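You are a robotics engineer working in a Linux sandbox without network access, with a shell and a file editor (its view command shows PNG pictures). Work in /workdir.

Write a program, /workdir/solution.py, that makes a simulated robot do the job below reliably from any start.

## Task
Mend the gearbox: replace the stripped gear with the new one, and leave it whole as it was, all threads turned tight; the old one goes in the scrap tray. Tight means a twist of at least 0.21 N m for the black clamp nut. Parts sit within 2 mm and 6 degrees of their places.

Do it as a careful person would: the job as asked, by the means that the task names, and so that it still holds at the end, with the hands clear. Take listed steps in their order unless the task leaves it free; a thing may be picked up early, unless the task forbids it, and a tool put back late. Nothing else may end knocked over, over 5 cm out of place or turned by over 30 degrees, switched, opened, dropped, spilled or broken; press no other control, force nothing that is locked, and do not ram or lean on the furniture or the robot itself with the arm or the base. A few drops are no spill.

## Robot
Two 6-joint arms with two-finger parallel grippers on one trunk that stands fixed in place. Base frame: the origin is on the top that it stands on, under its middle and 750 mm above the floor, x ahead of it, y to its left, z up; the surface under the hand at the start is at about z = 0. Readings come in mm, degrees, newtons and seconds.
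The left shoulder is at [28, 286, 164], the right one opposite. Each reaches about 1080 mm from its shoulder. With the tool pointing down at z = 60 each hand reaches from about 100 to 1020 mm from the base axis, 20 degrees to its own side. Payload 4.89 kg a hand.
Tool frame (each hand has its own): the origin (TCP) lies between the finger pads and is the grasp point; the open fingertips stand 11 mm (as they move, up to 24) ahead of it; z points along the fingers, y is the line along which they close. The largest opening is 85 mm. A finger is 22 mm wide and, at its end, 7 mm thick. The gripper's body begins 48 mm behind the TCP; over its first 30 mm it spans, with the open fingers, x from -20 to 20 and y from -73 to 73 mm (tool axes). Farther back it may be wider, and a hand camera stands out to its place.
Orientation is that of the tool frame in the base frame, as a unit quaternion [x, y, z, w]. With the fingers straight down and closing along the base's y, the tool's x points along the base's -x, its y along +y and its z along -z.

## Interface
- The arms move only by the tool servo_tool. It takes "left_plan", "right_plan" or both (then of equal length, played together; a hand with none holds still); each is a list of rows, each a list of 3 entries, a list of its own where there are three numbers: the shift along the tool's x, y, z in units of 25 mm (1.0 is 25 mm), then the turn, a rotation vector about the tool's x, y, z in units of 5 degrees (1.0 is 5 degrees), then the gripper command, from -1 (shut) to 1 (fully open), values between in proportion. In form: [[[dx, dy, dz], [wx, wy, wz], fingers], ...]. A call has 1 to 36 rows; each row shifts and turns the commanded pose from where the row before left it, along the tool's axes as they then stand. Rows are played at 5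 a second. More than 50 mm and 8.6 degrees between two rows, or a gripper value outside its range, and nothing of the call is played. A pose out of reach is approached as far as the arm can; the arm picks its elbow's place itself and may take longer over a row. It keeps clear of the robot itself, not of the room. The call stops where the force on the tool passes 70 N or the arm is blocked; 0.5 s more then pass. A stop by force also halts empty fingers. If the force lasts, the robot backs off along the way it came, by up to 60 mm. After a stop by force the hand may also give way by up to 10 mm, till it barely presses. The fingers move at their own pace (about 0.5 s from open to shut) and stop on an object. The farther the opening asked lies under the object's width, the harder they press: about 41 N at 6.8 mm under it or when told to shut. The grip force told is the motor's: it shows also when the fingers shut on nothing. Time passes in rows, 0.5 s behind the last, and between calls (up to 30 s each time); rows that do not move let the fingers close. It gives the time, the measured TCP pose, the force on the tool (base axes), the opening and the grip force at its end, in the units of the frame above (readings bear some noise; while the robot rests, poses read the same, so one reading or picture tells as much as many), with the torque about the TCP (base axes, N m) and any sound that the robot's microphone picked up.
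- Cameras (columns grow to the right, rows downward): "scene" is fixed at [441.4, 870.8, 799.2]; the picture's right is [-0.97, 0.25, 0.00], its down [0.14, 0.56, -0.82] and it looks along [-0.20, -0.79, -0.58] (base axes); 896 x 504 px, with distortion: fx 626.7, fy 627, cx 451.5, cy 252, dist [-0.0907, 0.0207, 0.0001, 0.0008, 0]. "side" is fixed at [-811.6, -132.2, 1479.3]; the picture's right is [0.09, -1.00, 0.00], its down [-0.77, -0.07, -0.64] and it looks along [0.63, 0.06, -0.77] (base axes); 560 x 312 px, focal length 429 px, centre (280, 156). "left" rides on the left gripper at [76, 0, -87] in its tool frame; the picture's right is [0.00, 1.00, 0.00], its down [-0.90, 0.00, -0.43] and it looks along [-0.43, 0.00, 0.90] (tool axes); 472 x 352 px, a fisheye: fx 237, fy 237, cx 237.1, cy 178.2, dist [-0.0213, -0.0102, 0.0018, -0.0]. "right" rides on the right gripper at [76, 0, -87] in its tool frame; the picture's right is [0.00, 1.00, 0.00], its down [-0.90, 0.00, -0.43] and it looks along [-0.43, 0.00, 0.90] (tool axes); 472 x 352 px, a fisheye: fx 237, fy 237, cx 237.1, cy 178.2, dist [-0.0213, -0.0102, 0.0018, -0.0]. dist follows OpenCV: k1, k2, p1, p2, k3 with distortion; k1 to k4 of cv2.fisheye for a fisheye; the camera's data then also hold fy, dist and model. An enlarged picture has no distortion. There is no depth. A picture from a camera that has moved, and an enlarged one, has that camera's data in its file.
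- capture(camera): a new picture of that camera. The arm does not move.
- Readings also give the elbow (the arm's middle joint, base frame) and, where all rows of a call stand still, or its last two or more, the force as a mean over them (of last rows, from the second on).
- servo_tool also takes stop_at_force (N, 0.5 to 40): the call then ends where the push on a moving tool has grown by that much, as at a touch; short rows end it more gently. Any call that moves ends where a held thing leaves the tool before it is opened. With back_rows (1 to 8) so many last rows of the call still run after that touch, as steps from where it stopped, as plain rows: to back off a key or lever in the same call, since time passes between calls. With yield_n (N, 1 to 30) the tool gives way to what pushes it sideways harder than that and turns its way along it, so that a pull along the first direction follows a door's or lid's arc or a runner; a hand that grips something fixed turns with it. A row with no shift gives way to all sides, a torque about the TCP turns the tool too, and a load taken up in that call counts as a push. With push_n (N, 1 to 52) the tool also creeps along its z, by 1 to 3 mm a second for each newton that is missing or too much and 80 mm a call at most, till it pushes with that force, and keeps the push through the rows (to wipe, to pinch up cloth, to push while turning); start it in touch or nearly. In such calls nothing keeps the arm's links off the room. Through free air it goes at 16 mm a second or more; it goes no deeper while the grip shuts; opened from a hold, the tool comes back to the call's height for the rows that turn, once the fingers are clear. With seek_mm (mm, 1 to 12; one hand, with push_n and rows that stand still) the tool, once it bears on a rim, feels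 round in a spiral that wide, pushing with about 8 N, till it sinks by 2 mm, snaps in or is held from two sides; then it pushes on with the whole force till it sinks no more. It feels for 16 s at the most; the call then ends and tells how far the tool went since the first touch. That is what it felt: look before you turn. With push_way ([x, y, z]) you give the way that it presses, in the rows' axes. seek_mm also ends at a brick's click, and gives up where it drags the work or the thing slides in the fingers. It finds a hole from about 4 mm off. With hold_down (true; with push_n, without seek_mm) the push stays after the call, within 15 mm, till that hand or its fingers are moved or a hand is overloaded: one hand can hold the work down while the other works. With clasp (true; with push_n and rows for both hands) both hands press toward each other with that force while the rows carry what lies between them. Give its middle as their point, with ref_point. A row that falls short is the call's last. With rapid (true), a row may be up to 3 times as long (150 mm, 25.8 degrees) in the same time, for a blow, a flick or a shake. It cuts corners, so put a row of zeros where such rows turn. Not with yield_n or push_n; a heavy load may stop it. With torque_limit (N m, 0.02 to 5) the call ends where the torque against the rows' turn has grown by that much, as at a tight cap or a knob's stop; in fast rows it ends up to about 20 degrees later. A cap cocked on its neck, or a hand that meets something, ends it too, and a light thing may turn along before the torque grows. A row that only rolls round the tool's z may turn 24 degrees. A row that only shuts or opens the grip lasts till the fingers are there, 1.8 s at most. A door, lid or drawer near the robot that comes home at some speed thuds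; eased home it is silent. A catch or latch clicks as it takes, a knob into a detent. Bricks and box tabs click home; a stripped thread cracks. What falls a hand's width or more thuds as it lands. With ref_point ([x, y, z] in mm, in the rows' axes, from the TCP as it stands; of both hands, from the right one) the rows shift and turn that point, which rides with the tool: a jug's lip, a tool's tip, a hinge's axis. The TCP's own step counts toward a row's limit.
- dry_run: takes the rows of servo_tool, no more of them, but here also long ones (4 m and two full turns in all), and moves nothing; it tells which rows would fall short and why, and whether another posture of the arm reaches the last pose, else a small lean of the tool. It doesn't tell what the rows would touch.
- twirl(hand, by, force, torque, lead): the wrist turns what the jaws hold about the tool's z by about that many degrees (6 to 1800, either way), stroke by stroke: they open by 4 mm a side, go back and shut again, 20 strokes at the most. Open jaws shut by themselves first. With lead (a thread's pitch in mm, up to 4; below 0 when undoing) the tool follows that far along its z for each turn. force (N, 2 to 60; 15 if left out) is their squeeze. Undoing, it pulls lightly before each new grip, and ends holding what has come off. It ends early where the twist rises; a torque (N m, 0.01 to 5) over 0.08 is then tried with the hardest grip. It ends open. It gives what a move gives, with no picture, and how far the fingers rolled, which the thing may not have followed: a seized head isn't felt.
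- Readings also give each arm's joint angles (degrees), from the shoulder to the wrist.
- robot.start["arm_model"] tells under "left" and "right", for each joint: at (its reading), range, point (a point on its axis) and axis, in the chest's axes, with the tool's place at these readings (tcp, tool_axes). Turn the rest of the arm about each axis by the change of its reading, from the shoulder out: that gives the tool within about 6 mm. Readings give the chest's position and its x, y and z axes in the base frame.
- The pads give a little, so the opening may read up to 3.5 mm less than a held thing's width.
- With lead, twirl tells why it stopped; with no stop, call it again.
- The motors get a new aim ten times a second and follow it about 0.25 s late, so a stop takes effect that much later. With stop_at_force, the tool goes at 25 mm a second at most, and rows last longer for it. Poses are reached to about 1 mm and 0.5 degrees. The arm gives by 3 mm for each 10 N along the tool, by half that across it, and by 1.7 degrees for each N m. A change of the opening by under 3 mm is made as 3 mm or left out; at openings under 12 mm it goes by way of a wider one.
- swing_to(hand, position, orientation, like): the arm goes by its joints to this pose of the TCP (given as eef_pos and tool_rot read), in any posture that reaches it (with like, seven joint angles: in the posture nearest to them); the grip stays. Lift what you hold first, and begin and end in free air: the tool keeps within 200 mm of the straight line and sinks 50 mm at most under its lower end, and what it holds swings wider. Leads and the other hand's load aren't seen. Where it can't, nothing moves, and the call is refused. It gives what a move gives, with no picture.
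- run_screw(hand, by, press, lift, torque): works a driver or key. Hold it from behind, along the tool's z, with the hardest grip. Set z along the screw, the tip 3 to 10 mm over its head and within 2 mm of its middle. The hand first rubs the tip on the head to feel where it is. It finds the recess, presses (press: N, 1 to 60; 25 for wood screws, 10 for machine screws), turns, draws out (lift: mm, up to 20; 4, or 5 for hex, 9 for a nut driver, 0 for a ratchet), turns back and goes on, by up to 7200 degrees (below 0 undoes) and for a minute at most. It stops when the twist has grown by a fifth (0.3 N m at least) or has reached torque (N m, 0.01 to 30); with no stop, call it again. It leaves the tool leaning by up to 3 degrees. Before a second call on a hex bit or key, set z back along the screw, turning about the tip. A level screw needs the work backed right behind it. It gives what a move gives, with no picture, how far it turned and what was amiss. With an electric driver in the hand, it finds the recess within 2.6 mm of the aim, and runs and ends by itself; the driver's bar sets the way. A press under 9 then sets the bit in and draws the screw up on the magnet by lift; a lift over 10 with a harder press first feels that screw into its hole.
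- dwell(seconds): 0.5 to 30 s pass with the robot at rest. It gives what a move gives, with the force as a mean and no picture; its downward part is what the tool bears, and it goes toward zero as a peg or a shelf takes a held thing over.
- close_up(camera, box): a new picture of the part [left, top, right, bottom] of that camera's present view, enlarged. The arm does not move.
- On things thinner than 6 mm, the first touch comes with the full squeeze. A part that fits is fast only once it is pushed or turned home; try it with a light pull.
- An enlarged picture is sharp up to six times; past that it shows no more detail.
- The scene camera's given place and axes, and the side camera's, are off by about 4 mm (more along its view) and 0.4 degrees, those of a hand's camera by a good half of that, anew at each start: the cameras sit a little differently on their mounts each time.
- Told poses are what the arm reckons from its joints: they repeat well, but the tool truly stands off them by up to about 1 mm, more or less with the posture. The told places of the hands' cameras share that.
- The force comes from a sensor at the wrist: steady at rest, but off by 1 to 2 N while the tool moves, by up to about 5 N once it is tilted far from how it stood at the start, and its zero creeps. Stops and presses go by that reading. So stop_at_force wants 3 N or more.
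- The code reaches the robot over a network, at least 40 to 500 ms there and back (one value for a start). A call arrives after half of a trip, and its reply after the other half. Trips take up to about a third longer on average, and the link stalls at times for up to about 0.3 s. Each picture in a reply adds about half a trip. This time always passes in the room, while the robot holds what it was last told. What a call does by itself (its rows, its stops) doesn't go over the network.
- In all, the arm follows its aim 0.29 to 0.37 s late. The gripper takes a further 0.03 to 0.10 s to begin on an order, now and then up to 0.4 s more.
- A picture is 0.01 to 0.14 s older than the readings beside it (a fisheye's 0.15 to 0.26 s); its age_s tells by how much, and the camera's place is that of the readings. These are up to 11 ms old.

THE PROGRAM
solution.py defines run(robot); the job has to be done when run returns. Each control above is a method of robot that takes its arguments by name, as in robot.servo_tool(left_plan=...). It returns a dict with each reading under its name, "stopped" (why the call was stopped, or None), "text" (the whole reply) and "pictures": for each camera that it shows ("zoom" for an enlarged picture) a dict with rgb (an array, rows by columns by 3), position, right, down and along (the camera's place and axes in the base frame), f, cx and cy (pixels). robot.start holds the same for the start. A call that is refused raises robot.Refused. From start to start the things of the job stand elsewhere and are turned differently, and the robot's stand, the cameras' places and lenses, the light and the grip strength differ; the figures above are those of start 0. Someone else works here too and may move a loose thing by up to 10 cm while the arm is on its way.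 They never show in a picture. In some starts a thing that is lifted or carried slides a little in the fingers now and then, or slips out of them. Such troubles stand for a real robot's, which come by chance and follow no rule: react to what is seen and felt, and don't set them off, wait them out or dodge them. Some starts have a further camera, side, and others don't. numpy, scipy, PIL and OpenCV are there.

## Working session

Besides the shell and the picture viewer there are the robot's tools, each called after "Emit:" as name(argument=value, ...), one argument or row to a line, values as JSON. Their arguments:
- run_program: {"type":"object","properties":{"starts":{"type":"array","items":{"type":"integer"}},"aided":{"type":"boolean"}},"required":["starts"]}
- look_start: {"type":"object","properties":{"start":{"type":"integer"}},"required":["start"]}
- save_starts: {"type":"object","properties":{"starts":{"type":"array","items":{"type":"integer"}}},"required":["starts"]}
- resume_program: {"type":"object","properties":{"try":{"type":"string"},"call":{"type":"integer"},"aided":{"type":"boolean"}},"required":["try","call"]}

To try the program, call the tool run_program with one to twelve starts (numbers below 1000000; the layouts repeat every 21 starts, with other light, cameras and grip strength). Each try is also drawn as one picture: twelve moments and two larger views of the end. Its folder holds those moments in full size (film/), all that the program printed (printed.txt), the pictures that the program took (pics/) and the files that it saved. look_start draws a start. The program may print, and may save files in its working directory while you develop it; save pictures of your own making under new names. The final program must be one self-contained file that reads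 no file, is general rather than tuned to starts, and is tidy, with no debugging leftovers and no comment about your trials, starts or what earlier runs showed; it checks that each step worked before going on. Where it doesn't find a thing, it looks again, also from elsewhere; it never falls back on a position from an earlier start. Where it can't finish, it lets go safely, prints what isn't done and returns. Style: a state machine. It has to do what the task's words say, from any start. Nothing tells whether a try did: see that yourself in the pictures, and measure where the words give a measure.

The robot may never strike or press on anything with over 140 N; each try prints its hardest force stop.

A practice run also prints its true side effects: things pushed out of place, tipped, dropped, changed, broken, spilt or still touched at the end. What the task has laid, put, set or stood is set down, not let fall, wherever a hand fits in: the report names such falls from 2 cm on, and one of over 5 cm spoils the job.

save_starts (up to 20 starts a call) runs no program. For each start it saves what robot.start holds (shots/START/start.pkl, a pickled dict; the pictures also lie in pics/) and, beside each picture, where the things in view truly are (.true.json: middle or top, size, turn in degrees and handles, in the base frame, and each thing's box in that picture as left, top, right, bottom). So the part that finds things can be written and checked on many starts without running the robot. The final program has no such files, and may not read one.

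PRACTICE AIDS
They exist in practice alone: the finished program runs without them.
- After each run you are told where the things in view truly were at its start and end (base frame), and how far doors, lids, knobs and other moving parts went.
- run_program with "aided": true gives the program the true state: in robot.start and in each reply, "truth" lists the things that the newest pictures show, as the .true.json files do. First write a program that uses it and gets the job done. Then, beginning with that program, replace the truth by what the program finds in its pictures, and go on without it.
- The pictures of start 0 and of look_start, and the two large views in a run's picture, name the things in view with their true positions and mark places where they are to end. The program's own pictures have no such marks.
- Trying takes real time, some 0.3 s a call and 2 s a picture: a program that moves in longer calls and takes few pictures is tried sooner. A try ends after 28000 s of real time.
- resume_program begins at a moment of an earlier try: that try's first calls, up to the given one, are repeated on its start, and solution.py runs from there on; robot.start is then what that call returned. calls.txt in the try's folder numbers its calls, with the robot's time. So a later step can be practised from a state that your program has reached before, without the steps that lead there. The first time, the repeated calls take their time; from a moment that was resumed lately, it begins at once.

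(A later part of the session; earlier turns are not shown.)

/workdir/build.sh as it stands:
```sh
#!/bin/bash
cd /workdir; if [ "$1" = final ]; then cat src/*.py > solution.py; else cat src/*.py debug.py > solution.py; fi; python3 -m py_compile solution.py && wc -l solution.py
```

```bash
cd /workdir && cat src/a_geometry.py src/b_view.py src/e_arm.py
```

```text
"""Mends the gearbox: takes it apart, swaps the stripped gear for the new one and builds it up again.

Lengths are in mm and angles in degrees. Poses are 4 x 4 matrices in the base frame unless their name says
otherwise; a part's own frame has its origin where its axis meets its underside.
"""
import copy
import itertools
from dataclasses import dataclass

import cv2
import numpy as np
from scipy import fft, ndimage
from scipy.spatial.transform import Rotation

UP = np.array([0.0, 0.0, 1.0])


# ---------------------------------------------------------------------------------------------- geometry

def shift(x=0.0, y=0.0, z=0.0):
    pose = np.eye(4)
    pose[:3, 3] = x, y, z
    return pose


def turn(x=0.0, y=0.0, z=0.0):
    pose = np.eye(4)
    pose[:3, :3] = cv2.Rodrigues(np.radians(np.array([x, y, z], float)))[0]
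    return pose


def tipping(start, end):
    """The least turn that takes one direction to another."""
    across = np.cross(start, end) + [1e-8, 0, 0]
    return turn(*unit(across) * np.degrees(np.arctan2(length(across), start @ end)))


def upright(point, yaw=0.0):
    return shift(*point) @ turn(z=yaw)


def inverse(pose):
    return np.linalg.inv(pose)


def carried(pose, points):
    return np.asarray(points, float) @ pose[:3, :3].T + pose[:3, 3]


def turn_of(pose):
    return Rotation.from_matrix(pose[:3, :3]).as_rotvec(degrees=True)


def bearing(vector):
    return float(np.degrees(np.arctan2(vector[1], vector[0])))


def heading(angle):
    angle = np.radians(angle)
    return np.stack([np.cos(angle), np.sin(angle), np.zeros_like(angle)], -1)


def yaw_of(pose):
    return bearing(pose[:3, 0])


def tilt_of(pose):
    return float(np.degrees(np.arccos(np.clip(pose[2, 2], -1, 1))))


def wrap(angle, period=360.0):
    return (angle + period / 2) % period - period / 2


def length(vector):
    return np.linalg.norm(vector, axis=-1)


def unit(vector):
    return vector / np.maximum(length(vector), 1e-9)[..., None]


def apart(a, b):
    """The level distance between two poses."""
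    return float(length(a[:2, 3] - b[:2, 3]))


# ---------------------------------------------------------------------------------------------- pictures

def fingertip(opening):
    """How far the fingertips stand ahead of the TCP at this opening."""
    return float(np.interp(opening, [0, 28, 36, 50, 68, 85], [24.0, 23.7, 22.8, 20.7, 16.8, 11.0]))


class View:
    """A hand camera's picture, with the poses of the camera and of its hand."""

    def __init__(self, data, mount_error, tool, opening):
        self.data = data
        self.rgb = data["rgb"]
        self.told = shift(*data["position"])
        axes = np.column_stack([data["right"], data["down"], data["along"]])
        self.told[:3, :3] = Rotation.from_matrix(axes).as_matrix()
        self.pose = self.told @ mount_error
        self.tool, self.opening = tool, opening
        self.screens, self.edge_maps = [], {}
        self.tone = cv2.GaussianBlur(np.log(self.rgb.astype(np.float32) + 25), (0, 0), 0.8)

    @property
    def eye(self):
        return self.pose[:3, 3]

    def pixels(self, local):
        """Where points, given in the camera's frame, lie in the picture."""
        flat, depth = local[..., :2], local[..., 2:]
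        if self.data.get("model") == "fisheye":
            off_axis = np.maximum(length(flat), 1e-9)[..., None]
            angle = np.minimum(np.arctan2(off_axis, depth), 1.5)
            flat = flat / off_axis * angle * np.polyval([*self.data["dist"][::-1], 1], angle ** 2)
        else:
            flat = flat / np.maximum(depth, 1.0)
        focal = [self.data["f"], self.data.get("fy", self.data["f"])]
        return flat * focal + [self.data["cx"] - 0.5, self.data["cy"] - 0.5]

    def project(self, points):
        return self.pixels(carried(inverse(self.pose), points))

    def scale(self, point):
        """Pixels to the millimetre at this point."""
        return self.data["f"] / length(np.asarray(point) - self.eye)

    def sees(self, points):
        """Which points lie in the picture, hidden neither by the gripper nor by a disc listed in screens."""
        local = carried(inverse(self.pose), points)
        spot = self.pixels(local)
        seen = ((spot > 3) & (spot < np.array(self.rgb.shape[1::-1]) - 4)).all(-1)
        seen &= local[..., 2] > 0.53 * length(local)
        to_tool = inverse(self.tool)
        tip = fingertip(self.opening)
        for x, reach, thickness in ((11, tip + 1, 11), (0, tip + 1, 11), (-11, tip + 1, 11), (8, tip - 22, 30),
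                                    (-8, tip - 22, 30), (18, tip - 38, 50), (-18, tip - 38, 50)):
            before, hit = self._crossing(to_tool, points, 0, x)
            side = np.abs(hit[..., 1]) - self.opening / 2
            finger = (side > -1) & (side < thickness) & (hit[..., 2] < reach)
            seen &= ~(before & (finger | (hit[..., 2] < -42)))
        for pose, radius in self.screens:
            before, hit = self._crossing(inverse(pose), points, 2, 0)
            seen &= ~(before & (length(hit) < radius))
        return seen

    def _crossing(self, to_frame, points, axis, level):
        """Where the rays to points cross a coordinate plane of a frame, and whether they do so on their way."""
        eye = carried(to_frame, self.eye)
        ray = carried(to_frame, points) - eye
        share = (level - eye[axis]) / np.where(np.abs(ray[..., axis]) < 1e-6, 1e-6, ray[..., axis])
        return (share > 0) & (share < 0.997), eye + ray * share[..., None]

    def sample(self, image, points):
        spot = self.project(points).astype(np.float32)
        return cv2.remap(image, spot[..., 0], spot[..., 1], cv2.INTER_LINEAR, borderMode=cv2.BORDER_REPLICATE)


def screened(views, screens):
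    views = [copy.copy(view) for view in views]
    for view in views:
        view.screens = screens
    return views


def grid(centre, half, step):
    """A level grid of points that reaches half (one length, or one each for x and y) from its centre."""
    counts = np.round(np.broadcast_to(half, 2) / step)
    x, y = np.meshgrid(*(np.arange(-count, count + 1) * step for count in counts), indexing="ij")
    return np.dstack([x, y, np.zeros_like(x)]) + centre


# ---------------------------------------------------------------------------------------------- the arm's shape
# Bodies are sets of balls: arrays whose last axis holds x, y, z and the radius.

UPPER_ARM, FOREARM, WRIST, ROLL_LIMIT = 425.0, 392.0, 242.0, 170.0
HOUSING_OFFSET, HOUSING_RADIUS = 138.0, 81.0


def pointing_down(point, yaw=0.0, lean=0.0):
    """A tool pose whose camera looks along yaw; a lean tips the fingers toward the camera's side."""
    return upright(point, yaw) @ turn(y=180 + lean)


def shoulder_of(side):
    return np.array([60.0, 420.0 * side, 164.0])


def rod(start, end, radius, count):
    centres = np.linspace(start, end, count, axis=-2)
    return np.concatenate([centres, np.full_like(centres[..., :1], radius)], -1)


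def riding(tools, balls):
    """Balls that are fixed in the tool frame, at each of several tool poses."""
    centres = np.einsum("nij,kj->nki", tools[:, :3, :3], balls[:, :3]) + tools[:, None, :3, 3]
    return np.dstack([centres, np.broadcast_to(balls[:, 3], centres.shape[:2])])


def gap(a, b):
    squares = ((a[..., :, None, :3] - b[..., None, :, :3]) ** 2).sum(-1)
    return (np.sqrt(squares) - a[..., :, None, 3] - b[..., None, :, 3]).min((-2, -1))


MAST = np.vstack([rod([0, 0, 0], [0, 0, 30], 45, 2), rod([-70, 0, 90], [25, 0, 90], 30, 5),
                  rod([0, 0, 100], [-148, 0, 700], 22, 30)])
GRIPPER = np.vstack([rod([0, 0, -140], [0, 0, -90], 43, 3), rod([55, 0, -99], [80, 0, -99], 19, 2),
                     rod([0, -50, -62], [0, 50, -62], 21, 5)])


class Posture:
    """Where an arm's links are at each of several tool poses."""

    def __init__(self, side, tools):
        shoulder, axis = shoulder_of(side), tools[:, :3, 2]
        wrist = tools[:, :3, 3] - WRIST * axis
        away = wrist - shoulder
        radius = length(away[:, :2])
        self.swing = np.degrees(np.arctan2(away[:, 1], away[:, 0]) + side * np.arcsin(134 / np.maximum(radius, 134)))
        out = heading(self.swing)
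        inward = side * np.cross(out, UP)
        link = unit((axis * out).sum(1)[:, None] * UP - axis[:, 2:] * out)
        bend = wrist - 100 * link
        ahead, above = ((bend - shoulder) * out).sum(1), (bend - shoulder)[:, 2]
        span = np.hypot(ahead, above)
        cosine = (UPPER_ARM ** 2 + span ** 2 - FOREARM ** 2) / (2 * UPPER_ARM * span)
        slope = (np.arctan2(ahead, above) - np.arccos(np.clip(cosine, -1, 1)))[:, None]
        elbow = shoulder + UPPER_ARM * (np.sin(slope) * out + np.cos(slope) * UP)
        self.roll = np.degrees(np.arctan2((link * tools[:, :3, 1]).sum(1), -(link * tools[:, :3, 0]).sum(1)))
        self.slack = np.min([UPPER_ARM + FOREARM - 8 - span, radius - 165, 5 * (ROLL_LIMIT - np.abs(self.roll)),
                             300 * (0.92 - np.abs((axis * inward).sum(1)))], 0)
        base = np.broadcast_to(shoulder, out.shape)
        self.root = np.hstack([rod(base - 110 * UP, base, 72, 3),
                               rod(base + HOUSING_OFFSET * inward, elbow + 148 * inward, HOUSING_RADIUS, 12)])
        self.middle = np.hstack([rod(elbow + 7 * inward, elbow + 70 * inward, 70, 2),
                                 rod(elbow + 7 * inward, bend - 127 * inward, 55, 10),
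                                 rod(bend - 140 * inward, bend - 20 * inward, 50, 4)])
        self.end = np.hstack([rod(bend - 25 * link, bend + 100 * link, 46, 4),
                              rod(wrist - 20 * axis, wrist + 100 * axis, 44, 4), riding(tools, GRIPPER)])
        self.whole = np.hstack([self.root, self.middle, self.end])
```

```bash
cd /workdir && cat src/c_edges.py
```

```text
# ---------------------------------------------------------------------------------------------- outlines
# An outline is an array of edge points, each given by three vectors: its place, the way in which the edge runs,
# and the side from which it shows. A side longer than one stands for a flank, which shows only in a grazing view.

BACKLASH, ADDENDUM, DEDENDUM = 0.11, 1.74, 2.48


def edges(points, tangents, sides=UP):
    return np.stack(np.broadcast_arrays(points, tangents, sides), 1)


def from_beside(outline):
    return edges(outline[:, 0], outline[:, 1], np.cross(outline[:, 1], UP))


def from_beneath(outline):
    return edges(outline[:, 0], outline[:, 1], -UP)


def placed(pose, outline):
    return outline @ pose[:3, :3].T + np.outer([1, 0, 0], pose[:3, 3])


def circle(radius, z, x=0.0):
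    outward = heading(np.linspace(0, 360, int(24 + 2.5 * radius), endpoint=False))
    return edges(outward * radius + [x, 0, z], np.cross(UP, outward))


def flanks(radius, low, high):
    """The lines along which a cylinder's wall may stand out against the background."""
    outward, heights = heading(np.arange(0, 360, 12)), np.arange(low, high + 0.1)
    return np.vstack([edges(radius * outward + z * UP, UP, 5 * outward) for z in heights])


def teeth(count, z, phase=0.0):
    """The face of an involute gear of module 2, whose pitch radius equals its count; a tooth points along phase."""
    def involute(radius):
        pressure = np.arccos(np.minimum(1, count * np.cos(np.radians(20)) / radius))
        return np.tan(pressure) - pressure

    def flank(radius, side):
        half = (np.pi / 2 - BACKLASH) / count + involute(count) - involute(radius)
        return radius * heading(side * np.degrees(half))

    points = [(count + ADDENDUM) * heading(0), (count - DEDENDUM) * heading(180 / count)]
    tangents = [heading(90), heading(90 + 180 / count)]
    for radius, side in itertools.product(count + np.array([-1.6, -0.3, 0.9]), (1, -1)):
        points.append(flank(radius, side))
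        tangents.append(side * unit(points[-1] - flank(radius + 0.05, side)))
    tooth = edges(points, tangents)
    return np.vstack([placed(upright(z * UP, phase + 360 * k / count), tooth) for k in range(count)])


def rectangle(long, wide, z, x=0.0, corner=12.0, spacing=3.0):
    """The straight sides of a rectangle with round corners."""
    sides = []
    for angle, reach, span in ((0, long, wide), (90, wide, long), (180, long, wide), (270, wide, long)):
        along = np.arange(corner - span / 2, span / 2 - corner + 0.1, spacing)
        sides.append(placed(upright([x, 0, 0], angle), edges([[reach / 2, y, z] for y in along], heading(90))))
    return np.vstack(sides)


def nudge(step):
    return shift(*step[:3]) @ turn(*step[3:])


def facing(eye, outline):
    points, tangents, sides = outline.transpose(1, 0, 2)
    squareness = (np.cross(tangents, unit(np.cross(eye - points, tangents))) * sides).sum(1)
    return (squareness > 0.05) & (squareness < 1.1)


def visible(view, outline, pose):
    there = placed(pose, outline)
    return outline[view.sees(there[:, 0]) & facing(view.eye, there)]


def edge_frames(view, outline):
    """Where an outline's points lie in a picture, and the directions across its edge there."""
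    spots = view.project(outline[:, 0])
    along = unit(view.project(outline[:, 0] + 0.2 * outline[:, 1]) - spots)
    return spots, along[:, ::-1] * [1, -1]


def find_edges(view, spots, across, reach):
    """For each spot the offset in pixels of the likeliest edge within reach, and that edge's strength."""
    steps = np.arange(-np.ceil(reach) - 1.5, np.ceil(reach) + 1.6, 0.5)
    line = (spots[:, None] + steps[None, :, None] * across[:, None]).astype(np.float32)
    profile = sum(cv2.remap(view.tone, *np.moveaxis(line + np.float32(k * across[:, None, ::-1] * [1, -1]), -1, 0),
                            cv2.INTER_CUBIC, borderMode=cv2.BORDER_REPLICATE) for k in (-1, 0, 1)) / 3
    slope = length(profile[:, 2:] - profile[:, :-2])
    before, here, after, steps = slope[:, :-2], slope[:, 1:-1], slope[:, 2:], steps[2:-2]
    merit = np.sqrt(here) * ((here >= before) & (here > after)) * np.exp(-(steps / reach) ** 2)
    pick = np.arange(len(spots)), merit.argmax(1)
    bend = np.minimum(before[pick] - 2 * here[pick] + after[pick], -1e-6)
    offset = steps[pick[1]] + np.clip(0.25 * (before[pick] - after[pick]) / bend, -0.25, 0.25)
    return offset, here[pick] * (merit[pick] > 0)


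def match(view, outline, pose, reach):
    """Pairs the visible points of a part's outline with edges: gives points, edge spots, directions, weights."""
    outline = visible(view, outline, pose)
    if len(outline) < 6:
        return None
    spots, across = edge_frames(view, placed(pose, outline))
    scale = view.scale(carried(pose, outline[:, 0].mean(0)))
    offset, strength = find_edges(view, spots, across, max(2.0, reach * scale))
    weight = strength ** 2 / (strength ** 2 + 0.035 ** 2)
    return outline[:, 0], spots + across * offset[:, None], across, weight, scale


def fit(views, outline, pose, leeway, reaches=(1.5, 0.8, 0.5, 0.4), mount_leeway=None):
    """Moves a pose until the outline lies on the views' edges.

    leeway tells how far each of the pose's six values may be off, in its own frame. With mount_leeway the
    error of the camera's mount is fitted too, and given as well.
    """
    spread = np.array([*leeway, *(mount_leeway or [0] * 6)], float)
    free = np.flatnonzero(spread)
    step = np.zeros(12)
    cameras = [view.pose for view in views]

    def misses(step, pairs):
        part, mount = pose @ nudge(step[:6]), nudge(step[6:])
        return np.concatenate([((view.pixels(carried(inverse(camera @ mount) @ part, points)) - found) * across).sum(1)
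                               for view, camera, (points, found, across, _, _) in pairs])

    for reach in reaches:
        pairs = [(view, camera, match(view, outline, pose @ nudge(step[:6]), reach))
                 for view, camera in zip(views, cameras)]
        pairs = [pair for pair in pairs if pair[2]]
        if not pairs:
            break
        trust = np.concatenate([pair[2][3] for pair in pairs])
        slack = np.concatenate([np.full(len(pair[2][3]), max(0.5, 0.35 * reach * pair[2][4])) for pair in pairs])
        miss = misses(step, pairs)
        slopes = np.column_stack([(misses(step + 0.01 * np.eye(12)[k], pairs) - miss) / 0.01 for k in free])
        change = np.zeros(len(free))
        for _ in range(6):
            weighted = slopes.T * trust / (slack ** 2 + (miss + slopes @ change) ** 2) / 3
            change = -np.linalg.solve(weighted @ slopes + np.diag(spread[free] ** -2),
                                      weighted @ miss + step[free] / spread[free] ** 2)
        step[free] += change
        for view, camera in zip(views, cameras):
            view.pose = camera @ nudge(step[6:])
    fitted = pose @ nudge(step[:6])
    return (fitted, nudge(step[6:])) if mount_leeway else fitted


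def edge_map(tone, blur, faint):
    """A picture's edges as complex numbers: the size tells how clear, the angle twice the way they run."""
    tone = cv2.GaussianBlur(tone, (0, 0), blur)
    slope = (cv2.Sobel(tone, -1, 0, 1) - 1j * cv2.Sobel(tone, -1, 1, 0)) / 8
    strongest = cv2.dilate((np.abs(slope) ** 2).sum(2), np.ones((3, 3)))
    return (slope ** 2).sum(2) / (strongest + faint ** 2)


def agreements(view, outline, pose, moves):
    """How well an outline lies on a picture's edges after each of several small moves."""
    shown = placed(pose, visible(view, outline, pose))
    if len(shown) < 6:
        return np.zeros(len(moves))
    (spots, across), centre = edge_frames(view, shown), shown[:, 0].mean(0)
    spots = spots[:, None] + view.project(centre + moves) - view.project(centre)
    blur = round(max(0.9, 0.2 * view.scale(centre)), 1)
    if blur not in view.edge_maps:
        view.edge_maps[blur] = edge_map(view.tone, blur, 0.004)
    found = ndimage.map_coordinates(view.edge_maps[blur], spots.T[::-1], order=1)
    wanted = -(across @ [1, 1j]) ** 2
    return (found.conj() @ (wanted - wanted.mean())).real / max(len(shown), min(0.15 * len(outline), 100))


def agreement(view, outline, pose):
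    """About 0 where the thing is not, 0.5 to 0.8 where it is."""
    return float(agreements(view, outline, pose, np.zeros((1, 3)))[0])


def triangulate(views, outline, pose, reach, slack=1.5):
    """Shifts a pose to where the views show the outline. Gives it, and the views moved a little so that they agree."""
    planes = np.array([tipping(UP, pose[:3, 3] - view.eye)[:3, :2].T for view in views])
    steps = grid(0, reach, 0.4)[..., :2].reshape(-1, 2)
    scores = np.array([agreements(view, outline, pose, steps @ plane) for view, plane in zip(views, planes)])
    seen, trust = steps[(scores - 0.005 * length(steps)).argmax(1)], scores.max(1, keepdims=True).clip(0.01)
    common = np.linalg.lstsq((planes * trust[..., None]).reshape(-1, 3), (seen * trust).ravel(), rcond=0.05)[0]
    views = [copy.copy(view) for view in views]
    for view, plane, rest in zip(views, planes, planes @ common - seen):
        view.pose = shift(*unit(rest) * min(length(rest), slack) @ plane) @ view.pose
    return shift(*common) @ pose, views


def edge_field(views, points, step):
    """The views' edges on a plane grid, with angles that count from its first axis to its second."""
    total, count = 0, 0
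    for view in views:
        cell = step * view.scale(points.mean((0, 1)))
        tone = view.sample(cv2.GaussianBlur(view.tone, (0, 0), max(0.3, 0.5 * cell)), points)
        seen = cv2.resize(view.sees(points[::4, ::4]).astype(np.float32), points.shape[1::-1])
        total, count = total - seen * edge_map(tone, 0.7, 0.025).conj(), count + seen
    return total / np.maximum(count, min(len(views), 1.5))


def search(views, outline, guess, half, step, yaws, most=1):
    """Slides and turns an outline in the plane of a guessed pose; gives the best places as (score, pose)."""
    shapes = [placed(turn(z=yaw), outline) for yaw in yaws]
    shapes = [shape[facing(views[0].eye, placed(guess, shape))] for shape in shapes]
    margin = int(length(outline[:, 0, :2]).max() / step) + 2
    points = grid(0, np.add(half, margin * step), step)
    size = [fft.next_fast_len(n) for n in points.shape[:2]]
    layer = 2 * step
    levels = np.unique(np.round(np.vstack(shapes)[:, 0, 2] / layer))
    fields = [fft.fft2(edge_field(views, carried(guess, points + level * layer * UP), step), size) for level in levels]
    inside = np.s_[margin:points.shape[0] - margin, margin:points.shape[1] - margin]
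    best, best_yaw = np.full(points[inside].shape[:2], -1.0), np.zeros(points[inside].shape[:2])
    for yaw, shape in zip(yaws, shapes):
        spectrum = np.zeros(size, np.complex64)
        for level, level_field in zip(levels, fields):
            spots, tangents, _ = shape[np.round(shape[:, 0, 2] / layer) == level, :, :2].transpose(1, 2, 0)
            stamp = np.zeros(size, np.complex64)
            np.add.at(stamp, tuple(np.round(spots / step).astype(int)), (tangents[0] + 1j * tangents[1]) ** 2)
            spectrum += level_field * fft.fft2(stamp).conj()
        score = fft.ifft2(spectrum).real[inside] / max(len(shape), 1)
        best_yaw[score > best] = yaw
        best = np.maximum(best, score)
    return [(best[peak], guess @ upright(points[inside][peak], best_yaw[peak])) for peak in peaks(best, margin, most)]


def peaks(scores, spacing, most):
    """Where the highest local maxima lie."""
    found = np.argwhere(scores == ndimage.maximum_filter(scores, spacing))
    return sorted(map(tuple, found), key=lambda peak: -scores[peak])[:most]


def directions(count, lowest=-1.0):
    """Directions spread evenly from straight up to a lowest upward part."""
    z = np.linspace(1, lowest, count)[:, None]
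    return np.sqrt(1 - z ** 2) * heading(137.508 * np.arange(count)) + z * UP


def rim_clues(view, cells, ways, toothed):
    """For each way and cell, how much a picture suggests a rim there. Teeth show as edges that run all ways."""
    def spread(image, mm):
        return ndimage.gaussian_filter(image, mm * scale)

    scale, spots = view.scale(cells.mean((0, 1, 2))), view.project(cells)
    found = edge_map(view.tone, 0.3 * scale, 0.025 / scale)
    common = spread(found, 1.7)
    clues = spread(np.abs(found), 1.7) - np.abs(common) if toothed else common / (np.abs(common) + 0.2)
    clues = ndimage.map_coordinates(clues - spread(clues, 6), np.moveaxis(spots, -1, 0)[::-1], order=1)
    if toothed:
        return clues
    slopes = np.stack([(view.project(cells + axis) - spots) @ [1, 1j] for axis in np.eye(3)], -1) / scale
    shadows = ((slopes @ way) ** 2 for way in ways)
    return np.array([np.float32((clues.conj() * shadow).real / np.maximum(np.abs(shadow), 0.5)) for shadow in shadows])


def hunt(views, rims, toothed, centre, half, step):
    """Searches a box over the table for a part's round rims at any tilt; gives its likeliest poses."""
    margin = int(length(rims[:, 0]).max() / step) + 1
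    ticks = [middle + step * np.arange(-reach // step - margin, reach // step + margin + 1)
             for middle, reach in zip(centre, half)]
    cells = np.stack(np.meshgrid(*ticks, indexing="ij"), -1)
    ways = directions(1 if toothed else 40, 0.0)
    clues = np.zeros((len(ways), *cells.shape[:3]), np.float32)
    for view in views:
        clues += rim_clues(view, cells, ways, toothed)
    clues[..., ticks[2] < -1.5 * step] = -1
    inside = cells[(slice(margin, -margin),) * 3]
    found = []
    for axes in np.split(directions(120), 6):
        scores = np.zeros((len(axes), *inside.shape[:3]), np.float32)
        for score, axis in zip(scores, axes):
            shape = placed(tipping(UP, axis), rims)
            shown = sum(facing(view.eye - centre, shape) for view in views) > len(views) / 3
            for point, tangent, _ in shape[shown]:
                corner = np.round(point / step).astype(int) + margin
                score += clues[np.abs(ways @ tangent).argmax()][tuple(map(slice, corner, corner + score.shape))]
            score /= np.sqrt(max(shown.sum(), 1))
        found += [shift(*inside[peak]) @ tipping(UP, axes[scores[(..., *peak)].argmax()])
                  for peak in peaks(scores.max(0), 7, 5)]
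    return found
```

```bash
cd /workdir && rm -rf src_v8 && cp -r src src_v8 && ./build.sh final && grep -n -i -E "debug|truth|open\(|pickle|trial|todo" solution.py; awk 'length>120' solution.py
```

```text
2132 solution.py
```

Emit:
run_program(
  starts=[658,659,660,661,662,663,664,665,666,667,668,669],
)

```text
start 658: the program ran to its end; ended at 619 s after 334 calls; force stops 0; side effects: none; picture: runs/037_start658/film.png
truly, at the start (base frame, mm): gearbox case middle [188.0, -148.0, 45.0], turned -47.0 degrees; brass pinion middle [149.0, -107.0, 59.0], turned -47.0 degrees; new gear middle [216.0, 191.0, 14.0], turned -106.0 degrees; orange output gear middle [210.0, -171.0, 82.0], turned -47.0 degrees; clear gearbox cover middle [188.0, -148.0, 84.0], turned -47.0 degrees; black clamp nut middle [177.0, -136.0, 93.0], turned -47.0 degrees; stripped gear middle [177.0, -136.0, 64.0], turned -47.0 degrees; gears scrap top [211.0, -351.0, 4.0], turned -78.0 degrees; gearbox leaflet middle [470.0, -79.0, 133.0], turned -104.0 degrees; green plug middle [376.0, -596.0, 11.0], turned -180.0 degrees; green plug middle [332.0, -596.0, 11.0], turned 180.0 degrees; red plug middle [294.0, -598.0, 10.0], turned -180.0 degrees; green lead middle [354.0, -698.0, 7.0]; red plug middle [250.0, -598.0, 10.0], turned -180.0 degrees; blue plug middle [212.0, -598.0, 9.0], turned -180.0 degrees; red lead middle [272.0, -699.0, 7.0]
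truly, at the end (base frame, mm): gearbox case middle [188.0, -147.0, 45.0], turned -47.0 degrees; brass pinion middle [149.0, -106.0, 59.0], turned -47.0 degrees; new gear middle [177.0, -136.0, 64.0], turned -137.0 degrees; orange output gear middle [210.0, -171.0, 82.0], turned -47.0 degrees; clear gearbox cover middle [188.0, -148.0, 84.0], turned -47.0 degrees; black clamp nut middle [177.0, -135.0, 93.0], turned 128.0 degrees; stripped gear middle [223.0, -372.0, 14.0], turned -134.0 degrees; gears scrap top [211.0, -351.0, 4.0], turned -78.0 degrees
The gearbox is mended; its nut was turned to 0.35 N m.

start 659: the program ran to its end; ended at 632 s after 328 calls; force stops 0; side effects: none; picture: runs/037_start659/film.png
truly, at the start (base frame, mm): gearbox case middle [207.0, -180.0, 45.0], turned -90.0 degrees; brass pinion middle [207.0, -124.0, 59.0], turned -90.0 degrees; new gear middle [209.0, 219.0, 14.0], turned -102.0 degrees; orange output gear middle [207.0, -212.0, 82.0], turned -90.0 degrees; clear gearbox cover middle [207.0, -180.0, 84.0], turned -90.0 degrees; black clamp nut middle [207.0, -164.0, 93.0], turned -90.0 degrees; stripped gear middle [207.0, -164.0, 64.0], turned -90.0 degrees; gears scrap top [246.0, -381.0, 4.0], turned -60.0 degrees; gearbox leaflet middle [472.0, -130.0, 133.0], turned -93.0 degrees; green plug middle [376.0, -646.0, 11.0], turned -180.0 degrees; green plug middle [332.0, -646.0, 11.0], turned 180.0 degrees; red plug middle [294.0, -648.0, 10.0], turned -180.0 degrees; scrap tray middle [246.0, -381.0, 26.0], turned -60.0 degrees; red plug middle [250.0, -648.0, 10.0], turned -180.0 degrees; blue plug middle [212.0, -648.0, 9.0], turned -180.0 degrees; green lead middle [354.0, -748.0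, 7.0]
truly, at the end (base frame, mm): gearbox case middle [207.0, -180.0, 45.0], turned -90.0 degrees; brass pinion middle [206.0, -124.0, 59.0], turned -90.0 degrees; new gear middle [206.0, -164.0, 64.0], turned -180.0 degrees; orange output gear middle [207.0, -212.0, 82.0], turned -90.0 degrees; clear gearbox cover middle [207.0, -180.0, 84.0], turned -90.0 degrees; black clamp nut middle [206.0, -164.0, 93.0], turned 143.0 degrees; stripped gear middle [247.0, -382.0, 14.0], turned 180.0 degrees; gears scrap top [246.0, -381.0, 4.0], turned -60.0 degrees
The gearbox is mended; its nut was turned to 0.35 N m.

start 660: the program ran to its end; ended at 701 s after 439 calls; force stops 0; side effects: none; picture: runs/037_start660/film.png
truly, at the start (base frame, mm): gearbox case middle [138.0, -3.0, 45.0], turned -90.0 degrees; brass pinion middle [138.0, 53.0, 59.0], turned -90.0 degrees; new gear middle [205.0, 193.0, 14.0], turned -80.0 degrees; orange output gear middle [138.0, -35.0, 82.0], turned -90.0 degrees; clear gearbox cover middle [138.0, -3.0, 84.0], turned -90.0 degrees; black clamp nut middle [138.0, 13.0, 93.0], turned -90.0 degrees; stripped gear middle [138.0, 13.0, 64.0], turned -90.0 degrees; gears scrap top [230.0, -293.0, 4.0], turned -77.0 degrees; gearbox leaflet middle [484.0, -30.0, 133.0], turned -71.0 degrees; green plug middle [376.0, -547.0, 11.0], turned -180.0 degrees; green plug middle [332.0, -547.0, 11.0], turned 180.0 degrees; scrap tray middle [230.0, -293.0, 26.0], turned -77.0 degrees; red plug middle [294.0, -548.0, 10.0], turned 180.0 degrees
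truly, at the end (base frame, mm): gearbox case middle [136.0, -5.0, 45.0], turned -90.0 degrees; brass pinion middle [136.0, 51.0, 59.0], turned -90.0 degrees; new gear middle [136.0, 11.0, 64.0], turned -90.0 degrees; orange output gear middle [136.0, -37.0, 82.0], turned -90.0 degrees; clear gearbox cover middle [136.0, -5.0, 84.0], turned -90.0 degrees; black clamp nut middle [136.0, 11.0, 93.0], turned 30.0 degrees; stripped gear middle [229.0, -297.0, 14.0], turned -78.0 degrees; gears scrap top [230.0, -293.0, 4.0], turned -77.0 degrees
The gearbox is mended; its nut was turned to 0.35 N m.

start 661: the program ran to its end; ended at 761 s after 381 calls; force stops 0; side effects: none; picture: runs/037_start661/film.png
truly, at the start (base frame, mm): gearbox case middle [208.0, -298.0, 45.0], turned -54.0 degrees; brass pinion middle [174.0, -253.0, 59.0], turned -54.0 degrees; new gear middle [233.0, -20.0, 14.0], turned -93.0 degrees; orange output gear middle [227.0, -324.0, 82.0], turned -54.0 degrees; clear gearbox cover middle [208.0, -298.0, 84.0], turned -54.0 degrees; black clamp nut middle [198.0, -286.0, 93.0], turned -54.0 degrees; stripped gear middle [198.0, -286.0, 64.0], turned -54.0 degrees; gears scrap top [198.0, -607.0, 4.0], turned -110.0 degrees; gearbox leaflet middle [482.0, -312.0, 133.0], turned -72.0 degrees; spares tray middle [237.0, -21.0, 21.0], turned -93.0 degrees; blue t-shirt middle [311.0, 272.0, 28.0], its own corners (two of the hem, then the upper outer ends) [[252.0, 220.0, 2.0], [290.0, 308.0, 1.0], [369.0, 208.0, 1.0], [327.0, 225.0, 37.0]], the middle of its top edge [335.0, 235.0, 29.0], 22% lying open; scrap tray middle [198.0, -607.0, 26.0], turned -110.0 degrees
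truly, at the end (base frame, mm): gearbox case middle [203.0, -297.0, 45.0], turned -56.0 degrees; brass pinion middle [172.0, -251.0, 59.0], turned -56.0 degrees; new gear middle [195.0, -284.0, 64.0], turned -146.0 degrees; orange output gear middle [221.0, -323.0, 82.0], turned 44.0 degrees; clear gearbox cover middle [203.0, -298.0, 84.0], turned -56.0 degrees; black clamp nut middle [194.0, -284.0, 93.0], turned -18.0 degrees; stripped gear middle [201.0, -613.0, 14.0], turned 130.0 degrees; gears scrap top [198.0, -607.0, 4.0], turned -110.0 degrees
take: the output gear is not where it was expected
The gearbox is mended; its nut was turned to 0.38 N m.

start 662: the program ran to its end; ended at 708 s after 430 calls; force stops 0; side effects: none; picture: runs/037_start662/film.png
truly, at the start (base frame, mm): gearbox case middle [119.0, -156.0, 45.0], turned -19.0 degrees; brass pinion middle [66.0, -138.0, 59.0], turned -19.0 degrees; new gear middle [201.0, 186.0, 14.0], turned -99.0 degrees; orange output gear middle [149.0, -167.0, 82.0], turned -19.0 degrees; clear gearbox cover middle [119.0, -156.0, 84.0], turned -19.0 degrees; black clamp nut middle [104.0, -151.0, 93.0], turned -19.0 degrees; stripped gear middle [104.0, -151.0, 64.0], turned -19.0 degrees; gears scrap top [198.0, -381.0, 4.0], turned -94.0 degrees; gearbox leaflet middle [427.0, -112.0, 133.0], turned -86.0 degrees; green plug middle [376.0, -596.0, 11.0], turned -180.0 degrees; green plug middle [332.0, -596.0, 11.0], turned 180.0 degrees; red plug middle [294.0, -598.0, 10.0], turned -180.0 degrees; red plug middle [250.0, -598.0, 10.0], turned -180.0 degrees; green lead middle [354.0, -698.0, 7.0]; blue plug middle [212.0, -598.0, 9.0], turned -180.0 degrees; red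 lead middle [272.0, -699.0, 7.0]
truly, at the end (base frame, mm): gearbox case middle [118.0, -154.0, 45.0], turned -20.0 degrees; brass pinion middle [65.0, -136.0, 59.0], turned -19.0 degrees; new gear middle [103.0, -149.0, 64.0], turned -109.0 degrees; orange output gear middle [148.0, -165.0, 82.0], turned 70.0 degrees; clear gearbox cover middle [118.0, -154.0, 84.0], turned -20.0 degrees; black clamp nut middle [103.0, -149.0, 93.0], turned -116.0 degrees; stripped gear middle [202.0, -370.0, 14.0], turned -94.0 degrees; gears scrap top [198.0, -381.0, 4.0], turned -94.0 degrees
The gearbox is mended; its nut was turned to 0.33 N m.

start 663: the program ran to its end; ended at 855 s after 494 calls; force stops 0; side effects: none; picture: runs/037_start663/film.png
truly, at the start (base frame, mm): gearbox case middle [214.0, 450.0, 45.0], turned 97.0 degrees; brass pinion middle [221.0, 395.0, 59.0], turned 97.0 degrees; new gear middle [93.0, 162.0, 14.0], turned 84.0 degrees; orange output gear middle [210.0, 482.0, 82.0], turned 97.0 degrees; clear gearbox cover middle [214.0, 450.0, 84.0], turned 97.0 degrees; black clamp nut middle [216.0, 435.0, 93.0], turned 97.0 degrees; stripped gear middle [216.0, 435.0, 64.0], turned 97.0 degrees; gears scrap top [88.0, 740.0, 4.0], turned 112.0 degrees
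truly, at the end (base frame, mm): gearbox case middle [213.0, 448.0, 45.0], turned 97.0 degrees; brass pinion middle [220.0, 392.0, 59.0], turned 98.0 degrees; new gear middle [215.0, 432.0, 64.0], turned 7.0 degrees; orange output gear middle [209.0, 479.0, 82.0], turned 107.0 degrees; clear gearbox cover middle [213.0, 447.0, 84.0], turned 97.0 degrees; black clamp nut middle [215.0, 432.0, 93.0], turned 132.0 degrees; stripped gear middle [105.0, 726.0, 14.0], turned -127.0 degrees; gears scrap top [88.0, 740.0, 4.0], turned 112.0 degrees
lift: the output gear slipped out of the fingers
The gearbox is mended; its nut was turned to 0.36 N m.

start 664: the program ran to its end; ended at 668 s after 371 calls; force stops 0; side effects: none; picture: runs/037_start664/film.png
truly, at the start (base frame, mm): gearbox case middle [246.0, -289.0, 45.0], turned -97.0 degrees; brass pinion middle [253.0, -233.0, 59.0], turned -97.0 degrees; new gear middle [214.0, -92.0, 14.0], turned -86.0 degrees; orange output gear middle [242.0, -321.0, 82.0], turned -97.0 degrees; clear gearbox cover middle [246.0, -289.0, 84.0], turned -97.0 degrees; black clamp nut middle [248.0, -273.0, 93.0], turned -97.0 degrees; stripped gear middle [248.0, -273.0, 64.0], turned -97.0 degrees; gears scrap top [231.0, -629.0, 4.0], turned -113.0 degrees; gearbox leaflet middle [470.0, -330.0, 133.0], turned -97.0 degrees; scrap tray middle [231.0, -629.0, 26.0], turned -113.0 degrees; spares tray middle [218.0, -92.0, 21.0], turned -86.0 degrees; blue t-shirt middle [310.0, 272.0, 28.0], its own corners (two of the hem, then the upper outer ends) [[252.0, 220.0, 2.0], [289.0, 308.0, 1.0], [369.0, 208.0, 1.0], [327.0, 225.0, 37.0]], the middle of its top edge [335.0, 235.0, 29.0], 22%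 lying open
truly, at the end (base frame, mm): gearbox case middle [246.0, -287.0, 45.0], turned -97.0 degrees; brass pinion middle [253.0, -232.0, 59.0], turned -97.0 degrees; new gear middle [248.0, -271.0, 64.0], turned -97.0 degrees; orange output gear middle [242.0, -319.0, 82.0], turned -97.0 degrees; clear gearbox cover middle [246.0, -288.0, 84.0], turned -97.0 degrees; black clamp nut middle [248.0, -271.0, 93.0], turned 128.0 degrees; stripped gear middle [229.0, -604.0, 14.0], turned -173.0 degrees; gears scrap top [231.0, -629.0, 4.0], turned -113.0 degrees
The gearbox is mended; its nut was turned to 0.31 N m.

start 665: the program ran to its end; ended at 749 s after 429 calls; force stops 0; side effects: none; picture: runs/037_start665/film.png
truly, at the start (base frame, mm): gearbox case middle [187.0, 28.0, 45.0], turned -65.0 degrees; brass pinion middle [163.0, 79.0, 59.0], turned -65.0 degrees; new gear middle [213.0, 289.0, 14.0], turned -65.0 degrees; orange output gear middle [200.0, -1.0, 82.0], turned -65.0 degrees; clear gearbox cover middle [187.0, 28.0, 84.0], turned -65.0 degrees; black clamp nut middle [180.0, 42.0, 93.0], turned -65.0 degrees; stripped gear middle [180.0, 42.0, 64.0], turned -65.0 degrees; gears scrap top [201.0, -312.0, 4.0], turned -82.0 degrees; gearbox leaflet middle [483.0, 45.0, 133.0], turned -73.0 degrees
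truly, at the end (base frame, mm): gearbox case middle [186.0, 26.0, 45.0], turned -65.0 degrees; brass pinion middle [162.0, 77.0, 59.0], turned -65.0 degrees; new gear middle [179.0, 41.0, 64.0], turned -64.0 degrees; orange output gear middle [199.0, -3.0, 82.0], turned -25.0 degrees; clear gearbox cover middle [186.0, 26.0, 84.0], turned -65.0 degrees; black clamp nut middle [179.0, 41.0, 93.0], turned -144.0 degrees; stripped gear middle [199.0, -312.0, 14.0], turned -82.0 degrees; gears scrap top [201.0, -312.0, 4.0], turned -82.0 degrees
aim: the output gear slipped out of the fingers
The gearbox is mended; its nut was turned to 0.39 N m.

start 666: the program ran to its end; ended at 702 s after 361 calls; force stops 0; side effects: none; picture: runs/037_start666/film.png
truly, at the start (base frame, mm): gearbox case middle [153.0, -49.0, 45.0], turned -60.0 degrees; brass pinion middle [124.0, -1.0, 59.0], turned -60.0 degrees; new gear middle [201.0, 214.0, 14.0], turned -76.0 degrees; orange output gear middle [169.0, -77.0, 82.0], turned -60.0 degrees; clear gearbox cover middle [153.0, -49.0, 84.0], turned -60.0 degrees; black clamp nut middle [145.0, -36.0, 93.0], turned -60.0 degrees; stripped gear middle [145.0, -36.0, 64.0], turned -60.0 degrees; gears scrap top [236.0, -285.0, 4.0], turned -69.0 degrees; gearbox leaflet middle [414.0, 90.0, 133.0], turned -91.0 degrees; green plug middle [376.0, -547.0, 11.0], turned -180.0 degrees
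truly, at the end (base frame, mm): gearbox case middle [146.0, -53.0, 45.0], turned -55.0 degrees; brass pinion middle [114.0, -7.0, 59.0], turned -54.0 degrees; new gear middle [137.0, -40.0, 64.0], turned 125.0 degrees; orange output gear middle [165.0, -79.0, 82.0], turned -55.0 degrees; clear gearbox cover middle [147.0, -52.0, 84.0], turned -55.0 degrees; black clamp nut middle [137.0, -40.0, 93.0], turned -108.0 degrees; stripped gear middle [233.0, -282.0, 14.0], turned -69.0 degrees; gears scrap top [236.0, -285.0, 4.0], turned -69.0 degrees
The gearbox is mended; its nut was turned to 0.37 N m.

start 667: the program ran to its end; ended at 552 s after 303 calls; force stops 0; side effects: none; picture: runs/037_start667/film.png
truly, at the start (base frame, mm): gearbox case middle [198.0, 55.0, 45.0], turned -69.0 degrees; brass pinion middle [178.0, 107.0, 59.0], turned -69.0 degrees; new gear middle [215.0, 321.0, 14.0], turned -68.0 degrees; orange output gear middle [210.0, 25.0, 82.0], turned -69.0 degrees; clear gearbox cover middle [198.0, 55.0, 84.0], turned -69.0 degrees; black clamp nut middle [192.0, 70.0, 93.0], turned -69.0 degrees; stripped gear middle [192.0, 70.0, 64.0], turned -69.0 degrees; gears scrap top [226.0, -281.0, 4.0], turned -96.0 degrees; gearbox leaflet middle [469.0, -62.0, 133.0], turned -78.0 degrees; blue t-shirt middle [311.0, 572.0, 28.0], its own corners (two of the hem, then the upper outer ends) [[252.0, 520.0, 2.0], [290.0, 608.0, 1.0], [369.0, 508.0, 1.0], [327.0, 525.0, 37.0]], the middle of its top edge [335.0, 535.0, 29.0], 22% lying open
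truly, at the end (base frame, mm): gearbox case middle [198.0, 54.0, 45.0], turned -69.0 degrees; brass pinion middle [178.0, 106.0, 59.0], turned -69.0 degrees; new gear middle [192.0, 69.0, 64.0], turned -69.0 degrees; orange output gear middle [209.0, 24.0, 82.0], turned 21.0 degrees; clear gearbox cover middle [198.0, 54.0, 84.0], turned -69.0 degrees; black clamp nut middle [192.0, 69.0, 93.0], turned -136.0 degrees; stripped gear middle [223.0, -284.0, 14.0], turned -96.0 degrees; gears scrap top [226.0, -281.0, 4.0], turned -96.0 degrees
The gearbox is mended; its nut was turned to 0.35 N m.

start 668: the program ran to its end; ended at 536 s after 305 calls; force stops 0; side effects: none; picture: runs/037_start668/film.png
truly, at the start (base frame, mm): gearbox case middle [475.0, 190.0, 45.0], turned 79.0 degrees; brass pinion middle [465.0, 135.0, 59.0], turned 79.0 degrees; new gear middle [388.0, -149.0, 14.0], turned 88.0 degrees; orange output gear middle [481.0, 221.0, 82.0], turned 79.0 degrees; clear gearbox cover middle [475.0, 190.0, 84.0], turned 79.0 degrees; black clamp nut middle [472.0, 174.0, 93.0], turned 79.0 degrees; stripped gear middle [472.0, 174.0, 64.0], turned 79.0 degrees; gears scrap top [393.0, 406.0, 4.0], turned 62.0 degrees; scrap tray middle [393.0, 406.0, 26.0], turned 62.0 degrees; spares tray middle [384.0, -148.0, 21.0], turned 88.0 degrees; gearbox leaflet middle [181.0, 19.0, 133.0], turned 87.0 degrees; red plug middle [350.0, 648.0, 10.0], turned 0.0 degrees; red plug middle [306.0, 648.0, 10.0], turned 0.0 degrees; green plug middle [268.0, 646.0, 11.0], turned 0.0 degrees; blue plug middle [388.0, 648.0, 9.0], turned 0.0 degrees; blue plug middle [432.0, 648.0, 9.0], turned 0.0 degrees
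truly, at the end (base frame, mm): gearbox case middle [475.0, 190.0, 45.0], turned 79.0 degrees; brass pinion middle [464.0, 135.0, 59.0], turned 79.0 degrees; new gear middle [472.0, 174.0, 64.0], turned 79.0 degrees; orange output gear middle [481.0, 221.0, 82.0], turned -101.0 degrees; clear gearbox cover middle [475.0, 190.0, 84.0], turned 79.0 degrees; black clamp nut middle [472.0, 174.0, 93.0], turned -132.0 degrees; stripped gear middle [393.0, 409.0, 14.0], turned 120.0 degrees; gears scrap top [393.0, 406.0, 4.0], turned 62.0 degrees
The gearbox is mended; its nut was turned to 0.32 N m.

start 669: the program ran to its end; ended at 658 s after 371 calls; force stops 0; side effects: none; picture: runs/037_start669/film.png
truly, at the start (base frame, mm): gearbox case middle [174.0, 8.0, 45.0], turned -84.0 degrees; brass pinion middle [169.0, 64.0, 59.0], turned -84.0 degrees; new gear middle [237.0, 217.0, 14.0], turned -66.0 degrees; orange output gear middle [177.0, -24.0, 82.0], turned -84.0 degrees; clear gearbox cover middle [174.0, 8.0, 84.0], turned -84.0 degrees; black clamp nut middle [173.0, 24.0, 93.0], turned -84.0 degrees; stripped gear middle [173.0, 24.0, 64.0], turned -84.0 degrees; gears scrap top [235.0, -298.0, 4.0], turned -84.0 degrees; gearbox leaflet middle [482.0, 61.0, 133.0], turned -79.0 degrees; green plug middle [376.0, -546.0, 11.0], turned -180.0 degrees
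truly, at the end (base frame, mm): gearbox case middle [172.0, 6.0, 45.0], turned -84.0 degrees; brass pinion middle [166.0, 62.0, 59.0], turned -84.0 degrees; new gear middle [170.0, 22.0, 64.0], turned -84.0 degrees; orange output gear middle [175.0, -26.0, 82.0], turned -83.0 degrees; clear gearbox cover middle [172.0, 6.0, 84.0], turned -84.0 degrees; black clamp nut middle [170.0, 22.0, 93.0], turned -40.0 degrees; stripped gear middle [230.0, -300.0, 14.0], turned -144.0 degrees; gears scrap top [235.0, -298.0, 4.0], turned -84.0 degrees
The gearbox is mended; its nut was turned to 0.34 N m.
```

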